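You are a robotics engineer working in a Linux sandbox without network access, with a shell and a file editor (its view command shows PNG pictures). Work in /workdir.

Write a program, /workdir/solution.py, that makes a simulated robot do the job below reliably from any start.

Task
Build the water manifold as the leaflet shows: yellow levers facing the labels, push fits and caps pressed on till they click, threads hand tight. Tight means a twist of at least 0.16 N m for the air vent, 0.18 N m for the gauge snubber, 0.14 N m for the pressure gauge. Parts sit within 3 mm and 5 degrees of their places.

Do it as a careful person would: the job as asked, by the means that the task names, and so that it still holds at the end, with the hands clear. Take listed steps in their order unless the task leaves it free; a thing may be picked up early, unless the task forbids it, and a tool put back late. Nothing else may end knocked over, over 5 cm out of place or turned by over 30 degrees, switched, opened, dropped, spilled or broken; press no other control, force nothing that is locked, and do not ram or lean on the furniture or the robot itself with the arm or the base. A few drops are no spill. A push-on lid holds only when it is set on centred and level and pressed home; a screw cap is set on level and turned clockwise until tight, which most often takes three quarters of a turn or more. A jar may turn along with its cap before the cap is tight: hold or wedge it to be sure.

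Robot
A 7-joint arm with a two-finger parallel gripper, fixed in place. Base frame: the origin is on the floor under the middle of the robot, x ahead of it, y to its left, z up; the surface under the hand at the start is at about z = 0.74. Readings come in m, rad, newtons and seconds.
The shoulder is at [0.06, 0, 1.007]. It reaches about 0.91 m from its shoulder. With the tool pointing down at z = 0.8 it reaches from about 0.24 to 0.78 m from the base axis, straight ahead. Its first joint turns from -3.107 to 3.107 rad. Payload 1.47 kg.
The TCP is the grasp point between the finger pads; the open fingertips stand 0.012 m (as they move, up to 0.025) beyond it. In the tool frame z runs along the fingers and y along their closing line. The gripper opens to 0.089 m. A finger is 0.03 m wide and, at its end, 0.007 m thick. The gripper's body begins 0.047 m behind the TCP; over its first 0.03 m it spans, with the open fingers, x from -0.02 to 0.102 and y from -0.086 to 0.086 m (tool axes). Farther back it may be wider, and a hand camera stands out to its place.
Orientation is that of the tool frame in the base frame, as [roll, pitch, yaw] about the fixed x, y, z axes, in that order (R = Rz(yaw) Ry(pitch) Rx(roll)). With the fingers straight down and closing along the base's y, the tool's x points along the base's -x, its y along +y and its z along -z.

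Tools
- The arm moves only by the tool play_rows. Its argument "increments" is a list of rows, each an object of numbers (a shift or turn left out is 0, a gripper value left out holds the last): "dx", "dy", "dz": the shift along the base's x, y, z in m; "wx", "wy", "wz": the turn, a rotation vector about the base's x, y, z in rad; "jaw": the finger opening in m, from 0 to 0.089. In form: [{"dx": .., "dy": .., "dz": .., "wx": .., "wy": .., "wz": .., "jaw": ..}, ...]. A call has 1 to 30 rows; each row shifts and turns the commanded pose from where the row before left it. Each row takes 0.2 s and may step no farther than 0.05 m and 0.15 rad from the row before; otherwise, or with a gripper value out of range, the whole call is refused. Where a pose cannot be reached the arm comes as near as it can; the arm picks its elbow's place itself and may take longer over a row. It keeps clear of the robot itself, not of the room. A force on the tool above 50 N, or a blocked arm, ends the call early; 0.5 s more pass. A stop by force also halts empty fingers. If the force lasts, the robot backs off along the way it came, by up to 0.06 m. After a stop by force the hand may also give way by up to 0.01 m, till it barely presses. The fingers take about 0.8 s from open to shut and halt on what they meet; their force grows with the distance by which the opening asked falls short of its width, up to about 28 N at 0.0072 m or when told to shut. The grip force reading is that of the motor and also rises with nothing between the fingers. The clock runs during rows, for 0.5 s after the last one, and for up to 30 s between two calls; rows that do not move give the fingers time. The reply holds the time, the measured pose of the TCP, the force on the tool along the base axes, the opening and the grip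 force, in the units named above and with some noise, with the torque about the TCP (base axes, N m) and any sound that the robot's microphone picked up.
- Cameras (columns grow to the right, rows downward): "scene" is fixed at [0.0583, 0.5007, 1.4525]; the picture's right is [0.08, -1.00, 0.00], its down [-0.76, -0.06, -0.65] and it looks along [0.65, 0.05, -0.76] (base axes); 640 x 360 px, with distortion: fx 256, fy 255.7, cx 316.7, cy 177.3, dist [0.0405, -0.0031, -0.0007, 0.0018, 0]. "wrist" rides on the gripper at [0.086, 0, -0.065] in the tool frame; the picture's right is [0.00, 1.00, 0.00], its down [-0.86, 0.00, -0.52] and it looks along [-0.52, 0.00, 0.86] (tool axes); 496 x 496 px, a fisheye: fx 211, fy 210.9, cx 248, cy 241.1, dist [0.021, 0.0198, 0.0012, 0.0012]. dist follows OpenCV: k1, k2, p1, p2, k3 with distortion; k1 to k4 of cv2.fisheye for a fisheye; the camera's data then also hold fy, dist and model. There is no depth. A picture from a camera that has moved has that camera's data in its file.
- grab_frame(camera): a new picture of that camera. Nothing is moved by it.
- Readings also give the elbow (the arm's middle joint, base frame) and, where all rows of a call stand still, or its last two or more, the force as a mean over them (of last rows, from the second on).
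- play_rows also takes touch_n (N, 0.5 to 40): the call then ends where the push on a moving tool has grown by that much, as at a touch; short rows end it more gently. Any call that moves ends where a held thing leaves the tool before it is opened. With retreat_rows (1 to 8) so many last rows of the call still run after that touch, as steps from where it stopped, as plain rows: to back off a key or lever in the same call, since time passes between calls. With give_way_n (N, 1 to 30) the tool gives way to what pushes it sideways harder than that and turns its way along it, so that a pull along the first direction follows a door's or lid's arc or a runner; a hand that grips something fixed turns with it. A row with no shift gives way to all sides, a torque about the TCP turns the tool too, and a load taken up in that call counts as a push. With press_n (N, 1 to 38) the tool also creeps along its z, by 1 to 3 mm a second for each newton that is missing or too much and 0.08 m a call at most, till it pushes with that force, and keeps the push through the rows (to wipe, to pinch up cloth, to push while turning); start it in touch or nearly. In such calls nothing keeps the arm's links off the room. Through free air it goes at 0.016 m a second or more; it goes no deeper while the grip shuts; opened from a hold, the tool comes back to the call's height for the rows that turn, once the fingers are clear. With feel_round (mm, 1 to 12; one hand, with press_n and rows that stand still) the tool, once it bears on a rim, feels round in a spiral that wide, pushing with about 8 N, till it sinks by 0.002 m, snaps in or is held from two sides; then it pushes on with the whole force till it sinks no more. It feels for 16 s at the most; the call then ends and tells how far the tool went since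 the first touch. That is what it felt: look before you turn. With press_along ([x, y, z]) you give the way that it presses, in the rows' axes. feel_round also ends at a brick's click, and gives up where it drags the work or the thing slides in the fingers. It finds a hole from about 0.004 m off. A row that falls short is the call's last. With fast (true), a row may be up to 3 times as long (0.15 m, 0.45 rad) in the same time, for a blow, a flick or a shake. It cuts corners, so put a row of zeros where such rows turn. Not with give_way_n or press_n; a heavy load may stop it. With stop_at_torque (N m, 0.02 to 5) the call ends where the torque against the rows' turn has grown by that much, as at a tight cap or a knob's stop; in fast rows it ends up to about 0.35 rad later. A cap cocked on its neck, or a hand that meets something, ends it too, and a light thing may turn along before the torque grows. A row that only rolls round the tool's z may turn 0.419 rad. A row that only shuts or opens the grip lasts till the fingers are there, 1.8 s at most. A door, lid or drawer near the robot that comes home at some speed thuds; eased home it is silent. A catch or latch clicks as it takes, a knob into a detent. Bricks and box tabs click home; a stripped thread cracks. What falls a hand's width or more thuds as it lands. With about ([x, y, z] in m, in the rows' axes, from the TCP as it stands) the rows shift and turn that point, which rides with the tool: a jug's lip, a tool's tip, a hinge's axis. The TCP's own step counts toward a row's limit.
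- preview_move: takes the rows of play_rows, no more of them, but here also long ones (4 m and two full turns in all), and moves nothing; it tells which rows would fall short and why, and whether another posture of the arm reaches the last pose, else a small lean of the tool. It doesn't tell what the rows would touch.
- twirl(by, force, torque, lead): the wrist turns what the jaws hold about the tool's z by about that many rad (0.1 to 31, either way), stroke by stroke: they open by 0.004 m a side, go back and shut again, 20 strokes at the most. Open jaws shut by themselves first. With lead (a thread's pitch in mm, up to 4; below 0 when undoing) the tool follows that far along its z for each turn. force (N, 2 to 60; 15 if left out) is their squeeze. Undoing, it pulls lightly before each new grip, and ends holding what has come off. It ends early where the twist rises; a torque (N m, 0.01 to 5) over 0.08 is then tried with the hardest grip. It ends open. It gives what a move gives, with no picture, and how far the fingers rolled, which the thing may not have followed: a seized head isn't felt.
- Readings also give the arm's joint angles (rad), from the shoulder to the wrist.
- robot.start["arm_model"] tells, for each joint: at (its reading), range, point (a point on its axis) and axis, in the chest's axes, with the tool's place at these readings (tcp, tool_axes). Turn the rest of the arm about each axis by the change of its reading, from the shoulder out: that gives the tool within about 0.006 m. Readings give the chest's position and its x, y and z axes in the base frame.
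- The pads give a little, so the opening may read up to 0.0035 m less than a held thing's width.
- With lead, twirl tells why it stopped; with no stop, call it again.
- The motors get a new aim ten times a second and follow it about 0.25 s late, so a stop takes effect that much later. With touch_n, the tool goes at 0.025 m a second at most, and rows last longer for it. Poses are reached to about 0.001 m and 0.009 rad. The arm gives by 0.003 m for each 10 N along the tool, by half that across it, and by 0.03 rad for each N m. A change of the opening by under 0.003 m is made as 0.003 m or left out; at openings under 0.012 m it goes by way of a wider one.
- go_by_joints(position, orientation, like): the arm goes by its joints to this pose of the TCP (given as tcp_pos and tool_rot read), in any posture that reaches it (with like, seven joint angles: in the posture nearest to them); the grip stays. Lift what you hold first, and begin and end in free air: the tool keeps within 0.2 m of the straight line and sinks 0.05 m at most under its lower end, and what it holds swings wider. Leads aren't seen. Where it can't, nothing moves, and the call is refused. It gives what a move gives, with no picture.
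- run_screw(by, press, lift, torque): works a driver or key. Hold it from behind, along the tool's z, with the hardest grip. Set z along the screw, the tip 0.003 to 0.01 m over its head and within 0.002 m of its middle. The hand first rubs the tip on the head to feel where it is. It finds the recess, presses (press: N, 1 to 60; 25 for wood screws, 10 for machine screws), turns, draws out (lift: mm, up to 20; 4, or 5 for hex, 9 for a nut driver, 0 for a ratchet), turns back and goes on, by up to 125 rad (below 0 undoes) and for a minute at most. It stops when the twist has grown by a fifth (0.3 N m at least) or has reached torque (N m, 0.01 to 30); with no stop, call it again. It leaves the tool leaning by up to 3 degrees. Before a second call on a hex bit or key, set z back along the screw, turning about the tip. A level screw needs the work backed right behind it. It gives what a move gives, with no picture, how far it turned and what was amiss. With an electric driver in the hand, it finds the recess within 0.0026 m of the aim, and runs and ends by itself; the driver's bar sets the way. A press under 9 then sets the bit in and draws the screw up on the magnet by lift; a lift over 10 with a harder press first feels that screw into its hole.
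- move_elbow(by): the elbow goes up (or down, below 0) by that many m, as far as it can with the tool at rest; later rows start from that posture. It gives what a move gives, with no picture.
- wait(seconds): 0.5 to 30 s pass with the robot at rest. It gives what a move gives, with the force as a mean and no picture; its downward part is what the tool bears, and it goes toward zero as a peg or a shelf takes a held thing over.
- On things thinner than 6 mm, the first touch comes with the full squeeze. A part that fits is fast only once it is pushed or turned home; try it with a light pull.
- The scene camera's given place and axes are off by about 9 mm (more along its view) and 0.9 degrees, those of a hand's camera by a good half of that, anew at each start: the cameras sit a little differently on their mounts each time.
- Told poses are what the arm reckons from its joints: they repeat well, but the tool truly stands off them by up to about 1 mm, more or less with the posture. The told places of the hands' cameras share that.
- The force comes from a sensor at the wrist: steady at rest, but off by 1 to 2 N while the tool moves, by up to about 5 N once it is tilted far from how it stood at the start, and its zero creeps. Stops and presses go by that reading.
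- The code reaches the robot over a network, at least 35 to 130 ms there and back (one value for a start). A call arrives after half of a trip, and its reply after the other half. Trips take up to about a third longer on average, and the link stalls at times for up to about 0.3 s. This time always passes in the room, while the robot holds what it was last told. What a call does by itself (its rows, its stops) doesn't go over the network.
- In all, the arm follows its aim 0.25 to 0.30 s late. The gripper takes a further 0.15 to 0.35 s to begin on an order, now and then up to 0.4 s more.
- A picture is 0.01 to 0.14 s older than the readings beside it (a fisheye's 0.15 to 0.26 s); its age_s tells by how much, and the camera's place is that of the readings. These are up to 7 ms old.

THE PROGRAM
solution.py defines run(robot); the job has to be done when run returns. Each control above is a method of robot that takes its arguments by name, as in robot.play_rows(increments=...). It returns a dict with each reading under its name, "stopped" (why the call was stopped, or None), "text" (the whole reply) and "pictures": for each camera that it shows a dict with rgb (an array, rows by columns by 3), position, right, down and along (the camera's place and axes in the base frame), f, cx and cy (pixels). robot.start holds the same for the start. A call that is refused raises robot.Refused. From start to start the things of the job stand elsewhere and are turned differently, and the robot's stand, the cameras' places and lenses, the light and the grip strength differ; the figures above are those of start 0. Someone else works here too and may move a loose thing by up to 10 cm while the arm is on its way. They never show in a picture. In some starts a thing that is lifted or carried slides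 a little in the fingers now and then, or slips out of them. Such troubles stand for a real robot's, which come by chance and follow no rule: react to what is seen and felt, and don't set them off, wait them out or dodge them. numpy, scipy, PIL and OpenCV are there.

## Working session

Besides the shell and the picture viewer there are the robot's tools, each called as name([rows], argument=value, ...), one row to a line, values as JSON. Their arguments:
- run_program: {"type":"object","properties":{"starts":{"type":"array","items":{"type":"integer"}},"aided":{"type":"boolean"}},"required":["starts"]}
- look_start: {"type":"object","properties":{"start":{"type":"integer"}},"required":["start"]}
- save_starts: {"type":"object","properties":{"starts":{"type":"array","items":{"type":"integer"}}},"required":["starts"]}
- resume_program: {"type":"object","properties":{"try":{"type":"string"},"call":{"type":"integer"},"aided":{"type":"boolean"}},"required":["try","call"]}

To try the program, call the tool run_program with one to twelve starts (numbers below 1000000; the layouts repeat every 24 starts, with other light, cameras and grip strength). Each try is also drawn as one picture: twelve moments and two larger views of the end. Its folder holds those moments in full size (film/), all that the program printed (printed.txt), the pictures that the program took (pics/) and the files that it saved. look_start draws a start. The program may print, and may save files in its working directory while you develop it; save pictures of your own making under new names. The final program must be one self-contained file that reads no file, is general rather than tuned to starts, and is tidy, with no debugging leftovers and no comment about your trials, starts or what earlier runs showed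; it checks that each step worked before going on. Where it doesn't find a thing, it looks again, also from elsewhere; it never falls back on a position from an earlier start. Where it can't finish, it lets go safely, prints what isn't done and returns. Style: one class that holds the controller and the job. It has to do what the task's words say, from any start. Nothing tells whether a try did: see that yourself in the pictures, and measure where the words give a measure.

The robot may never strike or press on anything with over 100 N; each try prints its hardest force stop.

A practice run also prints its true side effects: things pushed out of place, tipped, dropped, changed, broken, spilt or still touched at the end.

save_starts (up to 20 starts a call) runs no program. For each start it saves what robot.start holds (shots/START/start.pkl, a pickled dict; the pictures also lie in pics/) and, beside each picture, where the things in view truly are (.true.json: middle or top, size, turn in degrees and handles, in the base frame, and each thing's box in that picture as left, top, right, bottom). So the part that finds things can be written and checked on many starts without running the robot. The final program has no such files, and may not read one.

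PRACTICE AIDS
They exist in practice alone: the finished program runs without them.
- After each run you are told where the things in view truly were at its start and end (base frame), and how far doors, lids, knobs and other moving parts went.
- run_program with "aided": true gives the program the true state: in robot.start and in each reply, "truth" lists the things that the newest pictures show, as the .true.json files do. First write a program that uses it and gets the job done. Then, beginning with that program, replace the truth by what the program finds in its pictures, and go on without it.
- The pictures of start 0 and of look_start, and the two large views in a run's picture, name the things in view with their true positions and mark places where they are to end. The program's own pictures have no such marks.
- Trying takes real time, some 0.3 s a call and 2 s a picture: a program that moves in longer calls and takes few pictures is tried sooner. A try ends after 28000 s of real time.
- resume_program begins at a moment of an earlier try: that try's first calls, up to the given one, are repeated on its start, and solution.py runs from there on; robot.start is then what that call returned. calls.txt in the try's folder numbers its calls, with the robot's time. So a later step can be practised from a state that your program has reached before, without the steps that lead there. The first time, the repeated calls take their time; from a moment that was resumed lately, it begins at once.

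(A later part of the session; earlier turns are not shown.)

View /workdir/v/a.png

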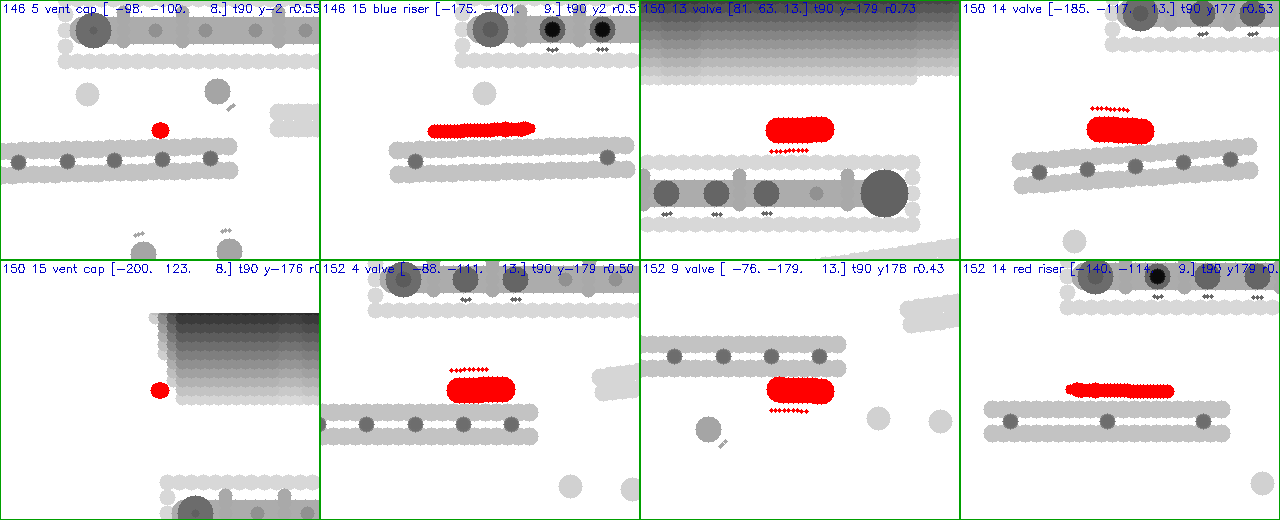

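```bash
cd /workdir && wc -l src/*.py && cat build.sh && cat src/h_stray.py
```

```text
   182 src/a_head.py
    88 src/b_geom.py
   183 src/c_shapes.py
    84 src/c_tool.py
    20 src/d_class.py
   224 src/e_move.py
   195 src/f_see.py
   162 src/g_parts.py
   150 src/g_stray.py
   157 src/h_plan.py
   139 src/h_stray.py
   375 src/i_job.py
  1959 total
cd /workdir; cat src/*.py > solution.py; [ "$1" = final ] || cat devlog.py >> solution.py; python3 -m py_compile solution.py; wc -l solution.py

    # ---- Planning for parts that have fallen ----

    def pinches(self, part, tilt, posts):
        """Ways to pinch a round part however it lies, so that it can be set down at a tilt; the cheapest first.

        The fingers close level and square to the part if they can; else rolled, or at last askew.
        """
        axis = part.rot[:, 2]
        square = HEADINGS[::2] if abs(axis[2]) > 0.98 else np.arctan2(axis[1], axis[0]) + HEADINGS[::12]
        ways = self.pinches_from(square, (0,), part, tilt, posts) or self.pinches_from(square, ROLLS, part, tilt, posts)
        if not ways and tilt == 90 and len(square) == 4:
            ways = self.pinches_from(square[0] + np.delete(HEADINGS[::2], np.s_[::6]), (0,), part, tilt, posts)
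        return ways

    def pinches_from(self, bearings, rolls, part, tilt, posts):
        kind, ways = KINDS[part.name], []
        low, high = max(kind.drums, key=lambda drum: drum[0] * (drum[2] - drum[1]))[1:] - kind.height / 2
        shakiness = 0.2 if tilt > 45 else kind.height / kind.drums[0, 0] / 2
        spare = 26 * MM if kind.foot and not tilt else 2 * MM
        for heading, lean, roll in itertools.product(bearings, PINCH_LEANS, rolls):
            tool = hand(heading, lean, roll * DEG)
            twist = tool.T @ part.rot
            shape = (part_points(part.name) - kind.height / 2 * UP) @ twist.T
            width, aside = round(np.ptp(shape[:, 1]), 3), (shape[:, 1].max() + shape[:, 1].min()) / 2
            slant, endwise = np.arctan2(twist[0, 2], -twist[2, 2]), abs(twist[1, 2]) > 0.21
            end_lean = lean if endwise else min(wrap(slant + tilt * np.array([-DEG, DEG])), key=lambda a: abs(a - 0.2))
            if width > 0.07 or endwise and tilt != 90 or not -0.7 < end_lean < 1.2:
                continue
            stations = np.zeros(1) if endwise else np.arange(low + MM, high, MM)
            x, _, z = np.moveaxis(PINCH_PLACES[:, None] + stations[:, None] * twist[:, 2], -1, 0)
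            margin = min(6 * MM, kind.width / 4) if endwise else 2 * MM
            covered = (abs(x) < 15 * MM - margin) & (z < fingertip(width) - margin) & (z > -10 * MM)
            overlap = covered.sum(1) * (15 if endwise else 1) + 1e-6
            fingers, up = hand_points(width, width + SLACK), hand(0.0, end_lean)[2]
            drop = np.maximum(spare + (shape @ up).min() + PINCH_PLACES @ up - (fingers @ up).min(), 0)
            costs = (40 / overlap + shakiness * drop / MM + abs(covered @ stations) / overlap / 0.02 + abs(roll) / 8
                     + sum(max(angle - 0.8, -0.45 - angle, 0) for angle in (lean, end_lean)) / 0.15
                     + 8 * abs(twist[1, 2]) * np.hypot(*twist[1, :2]) + 3 * (part.name == "valve") * abs(2 * twist[1, 1] * twist[1, 0]))
            places = middle_of(part) - (PINCH_PLACES - [0, aside, 0]) @ tool.T
            costs[(places[:, 2] + (fingers @ tool[2]).min() < self.origin[2] + 2 * MM)
                  | (PINCH_PLACES[:, 2] + shape[:, 2].min() < -0.04)] = np.inf
            best = np.argsort(costs)[:80 if endwise or len(bearings) == 4 else 24]
            best = best[costs[best] < MOST_COST]
            if len(best):
                costs = costs[best] + room_cost(clearance(places[best, None] + fingers @ tool.T, posts) / MM)
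                grip = Record(width=width, least=min(width, kind.width, kind.height), pinch=True,
                              centre=kind.height / 2 * UP + aside * twist[1])
                tcp = places[best[costs.argmin()]]
                ways.append(Record(part=part, grip=grip, tcp=tcp, tool=tool, offset=(part.pos - tcp) @ tool, twist=twist,
                                   end_lean=end_lean, cost=costs.min() + 0.5 * abs(wrap(heading - self.polar(tcp)[1]))))
        ways = sorted((way for way in ways if way.cost < MOST_COST), key=lambda way: way.cost)
        reached = self.in_reach(np.array([way.tcp for way in ways]), np.array([way.tool for way in ways]), True)
        return list(itertools.compress(ways, reached))

    def endings(self, way, lean, spots, posts):
        """The way, ended by setting its part down at one of some spots with the hand at a lean; the cheapest first."""
        kind, width, headings = KINDS[way.part.name], way.grip.width, self.yaw + HEADINGS[::2]
        tools, fingers = hand(headings, lean), hand_points(width, width + SLACK)
        shape, ways = way.offset + part_points(way.part.name) @ way.twist.T, []
        for rank, spot in enumerate(spots):
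            tcps = spot - tools @ (way.offset + way.twist[:, 2] * kind.height / 2)
            tcps[:, 2] = spot[2] + max(-(shape @ tools[0, 2]).min(), 2 * MM - (fingers @ tools[0, 2]).min())
            room = clearance(tcps[:, None] + fingers @ tools.transpose(0, 2, 1), posts)
            if spot[2] < self.origin[2] + MM:
                room = np.minimum(room, clearance(tcps[:, None] + shape @ tools.transpose(0, 2, 1), posts) - 6 * MM)
            costs = room_cost(room / MM) + 0.5 * abs(wrap(headings - self.polar(spot)[1])) + 0.3 * rank
            for k in np.flatnonzero(np.isfinite(costs) & self.in_reach(tcps, tools, True)):
                ways.append(Record(**vars(way) | {"pos": tcps[k] + tools[k] @ way.offset, "rot": tools[k] @ way.twist,
                                                  "cost": way.cost + costs[k]}))
        return sorted(ways, key=lambda way: way.cost)

    def plan_turn(self, part, tilt, spots, posts):
        """Ways to take a round part to a spot and leave it there at a tilt; the cheapest first."""
        ways = []
        for way in self.pinches(part, tilt, posts)[:8]:
            if not ways or way.cost < ways[0].cost:
                ways = sorted(ways + self.endings(way, way.end_lean, spots, posts), key=lambda way: way.cost)
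        return ways

    def plan_rescue(self, part):
        """A way to stand a part on a free spot, or a riser on its seat; else to lay it where that can be done."""
        spots = goals = self.free_spots(part)
        posts, direct = self.obstacles(part), True
        if KINDS[part.name].foot:
            goals = [self.seated(self.open_seats(part.name)[0]).pos]
            direct = abs(part.rot[2, 2]) < 0.03 and lowest(part) < self.origin[2] + 2 * MM
        tilt = CAP_TILT * ("cap" in part.name and part.rot[2, 2] < 0.9)
        ways = self.plan_turn(part, tilt, goals, posts)[:1] if direct else []
        if ways and ways[0].cost < MOST_COST / 2:
            return ways[0]
        for way in self.plan_turn(part, 90, spots, posts)[:40:2]:
            lying = Record(name=part.name, pos=way.pos, rot=way.rot)
            lying = resting(part.name, np.r_[middle_of(lying)[:2], self.origin[2]], lying.rot)
            for following in self.plan_turn(lying, tilt, goals[:3], posts)[:1]:
                if not ways or following.cost + 5 < ways[0].cost:
                    return way
        return next(iter(ways or part.rot[2, 2] < -0.9 and self.plan_turn(part, 180, spots, posts) or []), None)

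    def open_ways(self, part, posts):
        """Level shifts that would give a part more room without running it into anything; the best first."""
        own = posts_of(part)
        walls = posts[posts[:, 3] > lowest(part) + 3 * MM]
        spine = own[np.linspace(0, len(own) - 1, 8).astype(int), :2]
        least, room, shifts = min(gap_between(own, walls), 3 * MM) - MM, elbow_room(spine, posts).max(), []
        for way in circle(1.0, 0.0, count=24)[0]:
            for length in np.arange(1, 17) * 0.01:
                places = spine + length * way[:2]
                if gap_between(own + [*length * way, 0], walls) < least or self.inland(places).min() < 0.035:
                    break
                gain = min(elbow_room(places, posts).max(), 0.045) - room - 0.05 * length
                if gain > 3 * MM:
                    shifts.append((gain, length * way))
        return [shift for _, shift in sorted(shifts, key=lambda pair: -pair[0])]

    def plan_push(self, part):
        """A way to push a part with the closed fingers to where it has more room, or None."""
        posts, own, middle = self.obstacles(part), posts_of(part), middle_of(part)
        shape = part.pos + part_points(part.name) @ part.rot.T - middle
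        heading, lean, roll = np.array(list(itertools.product(HEADINGS[::3], PUSH_LEANS, PUSH_ROLLS))).T
        order = np.argsort(abs(wrap(heading - self.polar(middle)[1])) + abs(lean - 0.3) + 3 * abs(roll))
        tools = np.array([hand(*angles) for angles in zip(heading[order], lean[order], roll[order])])
        hands = hand_points(0.0, 0.0) @ tools.transpose(0, 2, 1)
        tips = tools[:, :, 2] * fingertip(0.0)
        tips[:, 2] = hands[..., 2].min(1)
        for shift, height in itertools.product(self.open_ways(part, posts)[:60:3], (4 * MM, 14 * MM)):
            way = unit(shift)
            rear = (shape @ way)[abs(shape @ np.cross(UP, way)) < 0.02].min()
            tcps = np.r_[(middle + (rear - 10 * MM) * way)[:2], self.origin[2] + height] - tips
            free = touching = np.arange(len(tools) * (self.origin[2] + height < own[:, 3].max() - 1.5 * MM))
            for _ in range(8):
                touching = touching[clearance(tcps[touching, None] + hands[touching], own, 4 * MM) < 3 * MM]
                tcps[touching] -= 3 * MM * way
            free = np.setdiff1d(free, touching)
            for share in np.linspace(0, 1, 2 + int(np.linalg.norm(shift) / 0.012)):
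                free = free[clearance(tcps[free, None] + share * shift + hands[free], posts, 3 * MM) > TIGHT * MM]
            for k in free[self.in_reach(tcps[free], tools[free], True) & self.in_reach(tcps[free] + shift, tools[free], True)]:
                return Record(part=part, grip=None, tcp=tcps[k], tool=tools[k], shift=shift + 4 * MM * way)
        return None
```

```bash
cd /workdir && cat src/a_head.py src/d_class.py src/e_move.py
```

```text
"""Builds the water manifold of the leaflet with a seven-joint arm and a wrist camera."""

import contextlib
import functools
import itertools
from types import SimpleNamespace as Record

import cv2
import numpy as np
from scipy.optimize import least_squares
from scipy.spatial.transform import Rotation

MM = 0.001
DEG = np.pi / 180
UP = np.array([0.0, 0.0, 1.0])
BENCH_HEIGHT = 0.74
WIDE = 0.089
CAMERA = np.array([0.086, 0.0, -0.065])

# The manifold's frame: x from the hot end to the cold end, y away from the labels, z up from the bench.
BENCH = (-0.43, 0.57, -0.38, 0.26)
WORKPLACE = (-0.40, 0.40, -0.38, 0.26)
OTHER_THINGS = 0.28
CELL = 3 * MM
LEVEL = 6 * MM
LEAFLET_LEAN = 30 * DEG
PLATE = (0.2, 0.038)
HOT_PORT, COLD_PORT = -0.165, 0.165
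STUBS = -0.103 + 0.05 * np.arange(5)
CLAMPS = ((-0.135, (0.8, 0.3)), (-0.076, (0.8, 0.3)), (0.0205, (-0.6, 0.8)), (0.128, (-0.6, 0.8)))

# Round shapes are stacks of drums: radius, lower and upper height. Boxes are two opposite corners.
STUB = MM * np.array([(10.2, 50, 57.5), (7.9, 57.5, 76.5)])
PORT = MM * np.array([(11.4, 50, 58), (7.9, 58, 68.5)])
LEVER = MM * np.array([(-5.5, -22.5, 23), (5.5, -18.5, 58)])
BAR = MM * np.array([(-124, -16, 0), (124, 16, 14)])
BAR_HOLES = 0.05 * np.arange(-2, 3)
LABEL = MM * np.array([(x, -16, z) for x in range(-18, 19, 4) for z in (2, 5, 8, 11, 13)])

# Tints are log brightness, red against green and blue against green, each compared with the bench's wood.
BRASS, STEEL, WHITE = (-0.2, 0.01, -0.23), (0.0, -0.09, 0.16), (0.65, -0.17, 0.27)
GREY, BORE, HOLE = (-0.4, -0.17, 0.29), (-1.3, 0.12, -0.18), (-0.8, -0.1, 0.15)
RED, BLUE = (-0.7, 0.8, 0.03), (-0.6, -0.37, 0.72)
ORANGE, YELLOW = (0.0, 0.46, -0.38), (-0.1, 0.02, -0.8)
BLACK, PEARL, RUST = (-0.9, -0.1, 0.22), (0.2, -0.09, 0.18), (-0.3, 0.46, -0.3)
TINT_SPREAD = np.array([0.65, 0.16, 0.2], np.float32)
SURE, SURE_ON_SEAT = 0.08, 0.05


# The hand's leans in degrees, each with what it costs when ways to do a step are compared.
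LEANS = ((25, 0.0), (12, 1.5), (0, 2.5), (38, 3.0))


def make_grip(width, height, lean, cost, ahead=0, centre=(0, 0), flat=False):
    """A way to hold a part, from millimetres and degrees.

    height is where the fingers end above its foot; ahead is how far it sits toward the pads' front edge;
    centre is the middle of the grip in its own frame; a flat grip closes along the part's y only.
    """
    return Record(width=MM * width, least=MM * width, height=MM * height, lean=DEG * lean, cost=cost, ahead=MM * ahead,
                  centre=MM * np.array([*centre, 0]), flat=flat, pinch=False)


def round_grips(width, *heights):
    return [make_grip(width, height, lean, cost + 1.2 * k + ahead / 2, ahead)
            for k, height in enumerate(heights) for lean, cost in LEANS
            for ahead in (0, 8) if not ahead or (k == 0 and lean < 20)]


def make_kind(count, drums, rim, tints, grips, foot=0):
    """A kind of part, from millimetres.

    rim is the radius and height of its plainest circle; tints are the rings seen from above, by inner radius,
    outer radius, height and tint; foot is its height in its rack.
    """
    drums = MM * np.array(drums, float).reshape(-1, 3)
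    return Record(count=count, drums=drums, rim=MM * np.array(rim), foot=MM * foot,
                  width=grips[0].width, height=max(drums[:, 2], default=BAR[1, 2]),
                  tints=[(MM * inner, MM * outer, MM * level, tint) for inner, outer, level, tint in tints],
                  grips=sorted(grips, key=lambda grip: grip.cost))


RISER = [(7.9, 0, 72.5), (8.8, 72.5, 79.5), (7.9, 79.5, 85), (7.3, 85, 100), (5.5, 100, 102)]
OVER_LEVER = [make_grip(36, 34, lean, cost + 12, centre=(0, -4.5), flat=True) for lean, cost in LEANS]
UNDER_RISER = [make_grip(27, 34, 45, 8, ahead=8), make_grip(27, 30, 52, 9, ahead=8)]
ALONG_BAR = [make_grip(32, 3, 0, abs(x) / 30, centre=(x, 0), flat=True) for x in (0, 35, -35, 70, -70, 90, -90, 105, -105)]
KINDS = {
    "gauge snubber": make_kind(1, [(14.4, 0, 24), (7.8, 24, 35.5)], (14.3, 25),
                               [(10, 13, 25, STEEL), (0, 6, 36.4, BRASS)], round_grips(28.6, 4, 11)),
    "pressure gauge": make_kind(1, [(12, 0, 19), (24.5, 19, 33), (23.3, 33, 36)], (24, 38),
                                [(4, 19, 38, WHITE)], round_grips(50, 12, 22)),
    "air vent": make_kind(1, [(12, 0, 18), (18.5, 18, 51.5), (4.5, 51.5, 62.5)], (18.5, 52),
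                          [(7, 16, 52, BRASS)], round_grips(37, 25, 35)),
    "vent cap": make_kind(1, [(8.5, 0, 12.5)], (8.3, 13), [(0, 6, 13, ORANGE)], round_grips(16.6, 3)),
    "valve": make_kind(5, [(13.4, 0, 58.7)], (8, 59),
                       [(9.5, 12.5, 60, WHITE), (0, 6, 60, BORE)], round_grips(27, 34, 43) + OVER_LEVER + UNDER_RISER),
    "red riser": make_kind(2, RISER, (7.5, 102),
                           [(0, 5, 102, BRASS), (0, 4, 44, RED)], round_grips(17, 50, 68), 8),
    "blue riser": make_kind(3, RISER, (7.5, 102),
                            [(0, 5, 102, BRASS), (0, 4, 44, BLUE)], round_grips(17, 50, 68), 8),
    "label bar": make_kind(1, [], (10, 14), [(11.5, 13.5, 14, WHITE), (0, 7, 14, HOLE)], ALONG_BAR),
    "test cap": make_kind(5, [(12.2, 0, 19)], (12.5, 21), [(0, 10, 21, GREY)], round_grips(25, 4, 9)),
}

# The bands of the round parts' skins, from the foot up: radius and height at either edge in millimetres, and tint.
RISER_TIP = [(8.8, 73.5, 8.8, 78.5, BLACK), (7.3, 87, 7.3, 99, BRASS), (4, 102, 0, 102, BRASS)]
SKINS = {
    "gauge snubber": [(0, 0, 5, 0, BORE), (14.4, 2, 14.4, 22, STEEL), (13, 24, 10, 24, STEEL),
                      (7.8, 27, 7.8, 34, BRASS), (6, 36, 0, 36, BRASS)],
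    "pressure gauge": [(0, 0, 5, 0, BORE), (9, 0, 11, 0, BRASS), (12, 2, 12, 16, BRASS), (15, 19, 23, 19, BLACK),
                       (24.5, 21, 24.5, 31, BLACK), (19, 38, 4, 38, WHITE)],
    "air vent": [(0, 0, 5, 0, BORE), (12, 2, 12, 15, BRASS), (18.5, 20, 18.5, 50, BRASS), (16, 52, 7, 52, BRASS)],
    "vent cap": [(6, 0, 7.5, 0, RUST), (8.5, 2, 8.5, 11, RUST), (6, 13, 0, 13, ORANGE)],
    "valve": [(0, 0, 6, 0, BORE), (9.5, 0, 12, 0, BLACK), (13.2, 0.5, 13.2, 1.5, BLACK), (13.2, 6, 13.2, 52, BRASS),
              (13.4, 57, 13.4, 58.5, PEARL), (12.5, 60, 9.5, 60, WHITE), (6, 60, 0, 60, BORE)],
    "red riser": [(0, 0, 4, 0, BORE), (7.9, 3, 7.9, 35, RED), (7.9, 38, 7.9, 70, RED), *RISER_TIP],
    "blue riser": [(0, 0, 4, 0, BORE), (7.9, 3, 7.9, 35, BLUE), (7.9, 38, 7.9, 70, BLUE), *RISER_TIP],
    "test cap": [(9, 0, 11, 0, BLACK), (12.2, 2, 12.2, 18, BLACK), (10, 21, 0, 21, GREY)],
}

# How a round part may come to rest, sort by sort: its tilt in degrees and its height over the bench in millimetres.
REST_POSES = [[(0, 0)], [(180, 0)], [(90, 0)], [(0, 13), (180, 13), (90, 13), (0, 31), (180, 31), (90, 31)],
              [(tilt, 0) for tilt in (25, 45, 60, 75, 105, 120, 135, 155)]]


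def make_seat(name, along, entry, home, twist=0.0):
    """Where a part goes: the heights of its foot on entering and when home, and the twist that a thread needs."""
    return Record(name=name, along=along, entry=MM * entry, home=MM * home, twist=twist)


# The leaflet's steps, in order.
SEATS = [
    make_seat("gauge snubber", COLD_PORT, 68.5, 58, 0.18),
    make_seat("pressure gauge", COLD_PORT, 94.5, 84, 0.14),
    make_seat("air vent", HOT_PORT, 68.5, 59, 0.16),
    make_seat("vent cap", HOT_PORT, 122, 113),
    *(make_seat("valve", along, 76.5, 58) for along in STUBS),
    *(make_seat("red riser", along, 118, 98) for along in STUBS[:2]),
    *(make_seat("blue riser", along, 118, 98) for along in STUBS[2:]),
    make_seat("label bar", STUBS[2], 200, 118),
    *(make_seat("test cap", along, 200, 184.5) for along in STUBS),
]

# The survey's views: the camera's place in the manifold's frame, and the hand's heading and lean in degrees.
SURVEY = [(-0.25, 0.05, 0.27, 30, 34), (-0.13, 0.04, 0.25, -25, 26), (-0.03, 0.0, 0.24, 30, 15),
          (0.09, 0.03, 0.25, -30, 38), (0.21, 0.02, 0.26, 0, 26), (0.27, -0.12, 0.26, -50, 15),
          (0.40, -0.16, 0.30, -50, 25), (0.24, -0.26, 0.25, -60, 32), (0.12, -0.15, 0.25, 0, 8),
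          (0.09, -0.26, 0.25, 60, 30), (0.0, -0.12, 0.25, 45, 10), (-0.05, -0.26, 0.25, -60, 32),
          (-0.13, -0.09, 0.26, -20, 8), (-0.17, -0.26, 0.26, 45, 20), (-0.29, -0.22, 0.26, 45, 32),
          (-0.26, -0.07, 0.26, 0, 10)]

HEADINGS = np.arange(0, 360, 7.5) * DEG
SLACK = 10 * MM
MILD_LEAN = 39 * DEG
TIGHT = 2.0
PUSH = 33.0
SPARE_TWIST = 0.18
TWIST_STEP = 1.5 * DEG
THREAD_LEAD = 1.6 * MM
MOST_TURNS = 5.5
ATTEMPTS = 6
MOST_MOVES = 12
RACK_TOP = 31 * MM
OVER_SMALL_PARTS, OVER_RISERS = 72 * MM, 128 * MM

# For a part in any pose: the hand's leans, the places of its middle in the tool frame, and the most that a way may cost.
PINCH_LEANS = DEG * np.array([-37, -30, -23, -12, 0, 12, 25, 38, 53, 60, 67])
PINCH_PLACES = MM * np.array([(x, 0, z) for x in range(-50, 51, 2) for z in range(-20, 61, 2)])
MOST_COST = 30
ROLLS = (-11, 11, -22, 22)
PUSH_LEANS, PUSH_ROLLS = DEG * np.array([-30, -15, 0, 15, 30, 45, 60]), DEG * np.array([0, -20, 20])
CAP_TILT = 30
BENT = 0.4

# A part has entered once it is this far below the rim. The spots that it tries, ahead and aside, the likeliest first.
BITE = 3.2 * MM
PROBES = sorted(((1.7 * MM * (ahead + aside % 2 / 2), 1.5 * MM * aside) for ahead in range(-5, 6) for aside in range(-2, 3)),
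                key=lambda spot: np.hypot(spot[0], 1.8 * spot[1]))[:25]


class Trouble(Exception):
    """A step can't be done as planned."""


class Fitter:
    """The controller and the job."""

    def __init__(self, robot):
        self.robot, self.reply = robot, robot.start
        self.pos, self.rot = self.measured()
        self.jaw, self.tare, self.clicked, self.fast = WIDE, np.zeros(3), False, False
        model, chest = robot.start["arm_model"], np.array(robot.start["chest position"])
        self.arm = Record(at=np.array(model["at"]), points=chest + model["point"], axes=unit(np.array(model["axis"])),
                          tcp=chest + model["tcp"], rot=np.transpose(model["tool_axes"]),
                          limits=np.array(model["range"]) + [0.1, -0.1])
        self.arm.limits[3] = 0.68, 3.02
        self.shoulder = self.arm.points[1]
        self.mount = np.zeros(6)
        self.origin, self.yaw = np.array([0.0, 0.0, BENCH_HEIGHT]), 0.0
        self.wood, self.chart = 0.0, None
        self.fixtures = self.clutter = np.zeros((0, 4))
        self.loose, self.fitted, self.held, self.failed = [], [], None, []

    # ---- Moving ----

    def measured(self):
        return np.array(self.reply["tcp_pos"]), Rotation.from_euler("xyz", self.reply["tool_rot"]).as_matrix()

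    def load(self):
        """The force on the tool since it was last tared."""
        return np.array(self.reply["ft_force"]) - self.tare

    def note(self, reply):
        self.reply = reply
        self.clicked |= any(line.startswith("heard") and ("snap" in line or "click" in line)
                            for line in reply["text"].splitlines())
        if self.held and self.jaw == 0 and reply["finger_gap"] < self.held.grip.least - 5 * MM:
            name, self.held = self.held.part.name, None
            raise Trouble(f"the {name} isn't between the fingers")

    def play(self, steps, jaw=None, **options):
        """Run through steps, each a pose or a finger gap; return whether a touch or a twist ended them."""
        for first in range(0, len(steps), 30):
            rows, start, (pos, rot) = [], self.pos, (self.pos, self.rot)
            for step in steps[first:first + 30]:
                if np.isscalar(step):
                    rows.append({"jaw": float(step)})
                    continue
                shift, twist = np.round(step[0] - pos, 4), np.round(rotation_vector(step[1] @ rot.T), 4)
                pos, rot = pos + shift, rotation(twist) @ rot
                rows.append(dict(zip(("dx", "dy", "dz", "wx", "wy", "wz"), map(float, [*shift, *twist]))))
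            if jaw is not None and first == 0:
                rows[0]["jaw"] = float(jaw)
            self.reply = self.robot.play_rows(increments=rows, **options)
            self.pos, self.rot, self.jaw = pos, rot, [self.jaw, *(row["jaw"] for row in rows if "jaw" in row)][-1]
            stopped, text = self.reply["stopped"], self.reply["text"]
            if stopped and "row's line" in text:
                way = unit(pos - start)
                self.pos = start + way * (way @ (self.measured()[0] - start))
            elif stopped or "now the measured" in text or "out of reach" in text:
                self.pos, self.rot = self.measured()
            self.note(self.reply)
            if stopped and not options:
                raise Trouble(f"the arm was stopped: {stopped}")
            if stopped or "out of reach" in text:
                return bool(stopped)
        return False

    def line(self, pos, rot=None, step=0.04):
        """The poses on the straight way from the commanded pose to another."""
        twist = np.zeros(3) if rot is None else rotation_vector(rot @ self.rot.T)
        count = int(max(np.linalg.norm(pos - self.pos) / step, np.linalg.norm(twist) / 0.13)) + 1
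        return [(self.pos + share * (pos - self.pos), rotation(share * twist) @ self.rot)
                for share in np.arange(1, count + 1) / count]

    def shift(self, by, **options):
        return self.play(self.line(self.pos + by), **options)

    def settle(self, pos, offset=np.zeros(3)):
        """Bring a point of the tool exactly over a place."""
        for _ in range(4):
            tcp, rot = self.measured()
            error = (pos - tcp - rot @ offset) * [1, 1, 0]
            if np.linalg.norm(error) < 0.55 * MM:
                break
            self.shift(0.7 * error)

    def postures(self, pos, rot):
        """Joint angles with the elbow up for tool poses, and whether each pose is in easy reach."""
        arm, azimuth = self.arm, self.polar(pos)[1]
        angles = np.tile([0, 0.3, 0, 1.5, 0, 1.2, 0], (len(pos), 1))
        angles[:, 0], angles[:, 6] = azimuth, wrap(azimuth - hand_heading(rot))
        for _ in range(20):
            frame, origin, points, axes = np.eye(3)[None], np.zeros((len(pos), 3)), [], []
            for point, axis, angle in zip(arm.points, arm.axes, (angles - arm.at).T):
                points.append(origin + frame @ point)
                frame = frame @ rotation(np.outer(angle, axis))
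                origin = points[-1] - frame @ point
                axes.append(frame @ axis)
            tcp, axes = origin + frame @ arm.tcp, np.array(axes)
            error = np.c_[pos - tcp, 0.3 * rotation_vector(rot @ (frame @ arm.rot).transpose(0, 2, 1))]
            slopes = np.dstack([np.cross(axes, tcp - np.array(points)), 0.3 * axes]).transpose(1, 0, 2)
            slopes[:, 2] = 0
            change = slopes @ np.linalg.solve(slopes.transpose(0, 2, 1) @ slopes + 3e-4 * np.eye(6), error[..., None])
            angles = np.clip(angles + np.clip(change[..., 0], -0.4, 0.4), *arm.limits.T)
        return angles, (np.linalg.norm(error, axis=1) < 0.5 * MM) & (self.polar(pos)[0] > 0.2)

    def in_reach(self, pos, rot, wary=False):
        """Whether tool poses, and those some way above them, are in easy reach and haven't failed before.

        If wary, the wrist has to stay well bent, and the hand has to get up over all that stands near.
        """
        if not len(pos):
            return np.zeros(0, bool)
        above = pos + 0.07 * UP
        if wary:
            above[:, 2] = np.maximum(above[:, 2], tops_near(pos, self.known_posts(), 0.09) + 0.045)
        angles, reached = self.postures(np.vstack([pos, above]), np.vstack([rot, rot]))
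        reached = (reached & ((angles[:, 5] > BENT) | (not wary))).reshape(2, -1).all(0)
        for way in self.failed:
            reached &= (np.linalg.norm(pos - way.tcp, axis=1) > 0.02) | ((rot * way.tool).sum((1, 2)) < 2.9)
        return reached

    def polar(self, pos):
        """The distance and direction of places from the shoulder, seen from above."""
        x, y, _ = (pos - self.shoulder).T
        return np.hypot(x, y), np.arctan2(y, x)

    def obstacles(self, *others):
        """The posts of all that stands on the bench, leaving out some parts."""
        parts = [part for part in self.loose + self.fitted if not any(part is other for other in others)]
        return np.vstack([self.fixtures, self.clutter, *map(posts_of, parts)])

    def clear_height(self, pos, rot, jaw, floor=OVER_SMALL_PARTS):
        """The lowest height of the TCP at which the hand, and what it holds, passes over everything and a floor."""
        if self.held:
            width = self.held.grip.width
            points = np.vstack([hand_points(width, width),
                                self.held.offset + part_points(self.held.part.name) @ self.held.twist.T])
        else:
            points = hand_points(jaw, jaw)
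        points = pos + points @ rot.T
        return pos[2] + max(lift_needed(points, self.obstacles()), self.origin[2] + floor - points[:, 2].min())

    def route(self, pos, rot, jaw, hub=None):
        """Poses that rise, swing over the obstacles and come down at a goal, if need be by way of a hub's radius."""
        def describe(pos, rot):
            radius, azimuth = self.polar(pos)
            heading = hand_heading(rot)
            return np.r_[radius, azimuth, wrap(heading - azimuth), rotation_vector(turn(-heading) @ rot @ hand(0.0, 0.0).T)]

        def pose(radius, azimuth, heading, *tilt):
            return (self.shoulder + radius * turn(azimuth)[:, 0],
                    turn(azimuth + heading) @ rotation(np.array(tilt)) @ hand(0.0, 0.0))

        stops = [describe(self.pos, self.rot), describe(pos, rot)]
        if abs(stops[0][2]) > 2.5 and stops[0][2] * self.reply["joint angles"][6] > 0:
            stops[0][2] -= np.copysign(2 * np.pi, stops[0][2])
        mild = [np.r_[stop[:3], stop[3:] * min(1.0, MILD_LEAN / (np.linalg.norm(stop[3:]) + 1e-9))] for stop in stops]
        if np.linalg.norm(stops[1] - stops[0]) < 0.5:
            mild = stops
        stops[1:1] = [mild[0], *(np.r_[hub, stop[1:]] for stop in mild if hub), mild[1]]
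        poses = [pose(*stops[0])]
        for start, end in itertools.pairwise(stops):
            change = end - start
            count = np.ceil(max(np.hypot(change[0], change[1] * max(start[0], end[0])) / 0.036,
                                np.linalg.norm([change[1] + change[2], *change[3:]]) / 0.135))
            poses += [pose(*(start + change * k / count)) for k in np.arange(count) + 1]
        floor = OVER_SMALL_PARTS if self.held else OVER_RISERS
        needed = np.array([self.clear_height(*pose, jaw, floor) for pose in poses])
        needed = np.max([needed, np.r_[needed[1:], pos[2]], np.r_[self.pos[2], needed[:-1]]], 0)
        heights = np.minimum(np.maximum.accumulate(needed), np.maximum.accumulate(needed[::-1])[::-1])
        order = np.arange(len(poses))
        heights = (heights - 0.03 * abs(order[:, None] - order)).max(1)

        def upright(pos, rot, start, end):
            return [(np.r_[pos[:2], z], rot) for z in np.linspace(start, end, int(abs(end - start) / 0.04) + 2)[1:]]

        return (upright(self.pos, self.rot, self.pos[2], heights[0])
                + [(np.r_[place[:2], z], way) for (place, way), z in zip(poses, heights)]
                + [(np.r_[pos[:2], heights[-1]], rot)] + upright(pos, rot, heights[-1], pos[2]))

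    def travel(self, pos, rot, jaw=None):
        """Go to a pose over all obstacles; the fingers take a new gap once they are up."""
        for attempt in range(3):
            if attempt or abs(self.reply["joint angles"][2]) > (1.6 if self.held else 1.15):
                self.straighten()
            for hub in (None, 0.5):
                poses = self.route(pos, rot, self.jaw if jaw is None else max(jaw, self.jaw), hub)
                reached = self.postures(*map(np.array, zip(*poses)))[1]
                if reached[np.argmax(reached):].all():
                    break
            if jaw is not None and jaw != self.jaw:
                risen = next((k for k, (a, b) in enumerate(itertools.pairwise(poses)) if b[0][2] < a[0][2] + 1e-6), -1)
                if poses[risen][0][2] > self.pos[2] + 2 * MM:
                    self.play(poses[:risen + 1])
                    if np.linalg.norm(self.pos - poses[risen][0]) > 4 * MM:
                        continue
                poses = poses[risen + 1:]
            self.play(poses, jaw)
            for allowed in (2 * MM, 2 * MM, 4 * MM):
                tcp, tool = self.measured()
                miss = max(np.linalg.norm(tcp - pos), 0.14 * np.linalg.norm(rotation_vector(tool @ rot.T)))
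                if miss < allowed:
                    return
                self.pos, self.rot = tcp, tool
                if miss < 0.015:
                    self.play(self.line(pos, rot))
        raise Trouble("the arm doesn't get to its goal")

    def approach(self, pos, rot, jaw=None):
        """Travel to a pose; where the hand leans steeply, stop above it first and bring the elbow up."""
        if rot[2, 2] < -np.cos(MILD_LEAN):
            return self.travel(pos, rot, jaw)
        self.travel(pos + 0.05 * UP, rot, jaw)
        with contextlib.suppress(self.robot.Refused):
            self.note(self.robot.move_elbow(by=0.2))
        self.play(self.line(pos, rot))

    def straighten(self):
        """Rise high above the bench, and bring the arm back to its elbow-up posture."""
        azimuth = self.polar(self.pos)[1]
        for radius in (0.45, 0.55, 0.38):
            pos, rot = self.shoulder + radius * turn(azimuth)[:, 0] + 0.07 * UP, hand(azimuth, 0.0)
            self.play(self.route(pos, rot, self.jaw))
            if self.pos[2] < pos[2] - 0.03:
                self.play(self.route(np.r_[pos[:2], self.clear_height(pos, rot, self.jaw)], rot, self.jaw))
                continue
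            with contextlib.suppress(self.robot.Refused):
                self.note(self.robot.go_by_joints(
                    position=pos.tolist(), orientation=Rotation.from_matrix(rot).as_euler("xyz").tolist(),
                    like=self.postures(pos[None], rot[None])[0][0].tolist()))
                self.pos, self.rot = self.measured()
                return

    def ease(self):
        """Take the load off the tool."""
        self.play(self.line(*self.measured()))
        for _ in range(4):
            if np.linalg.norm(self.load()) < 4:
                break
            self.shift(MM * self.load() * [0.15, 0.15, 0.5])

    def let_go(self):
        width, self.held = self.reply["finger_gap"], None
        self.play([min(WIDE, width + SLACK)])
```

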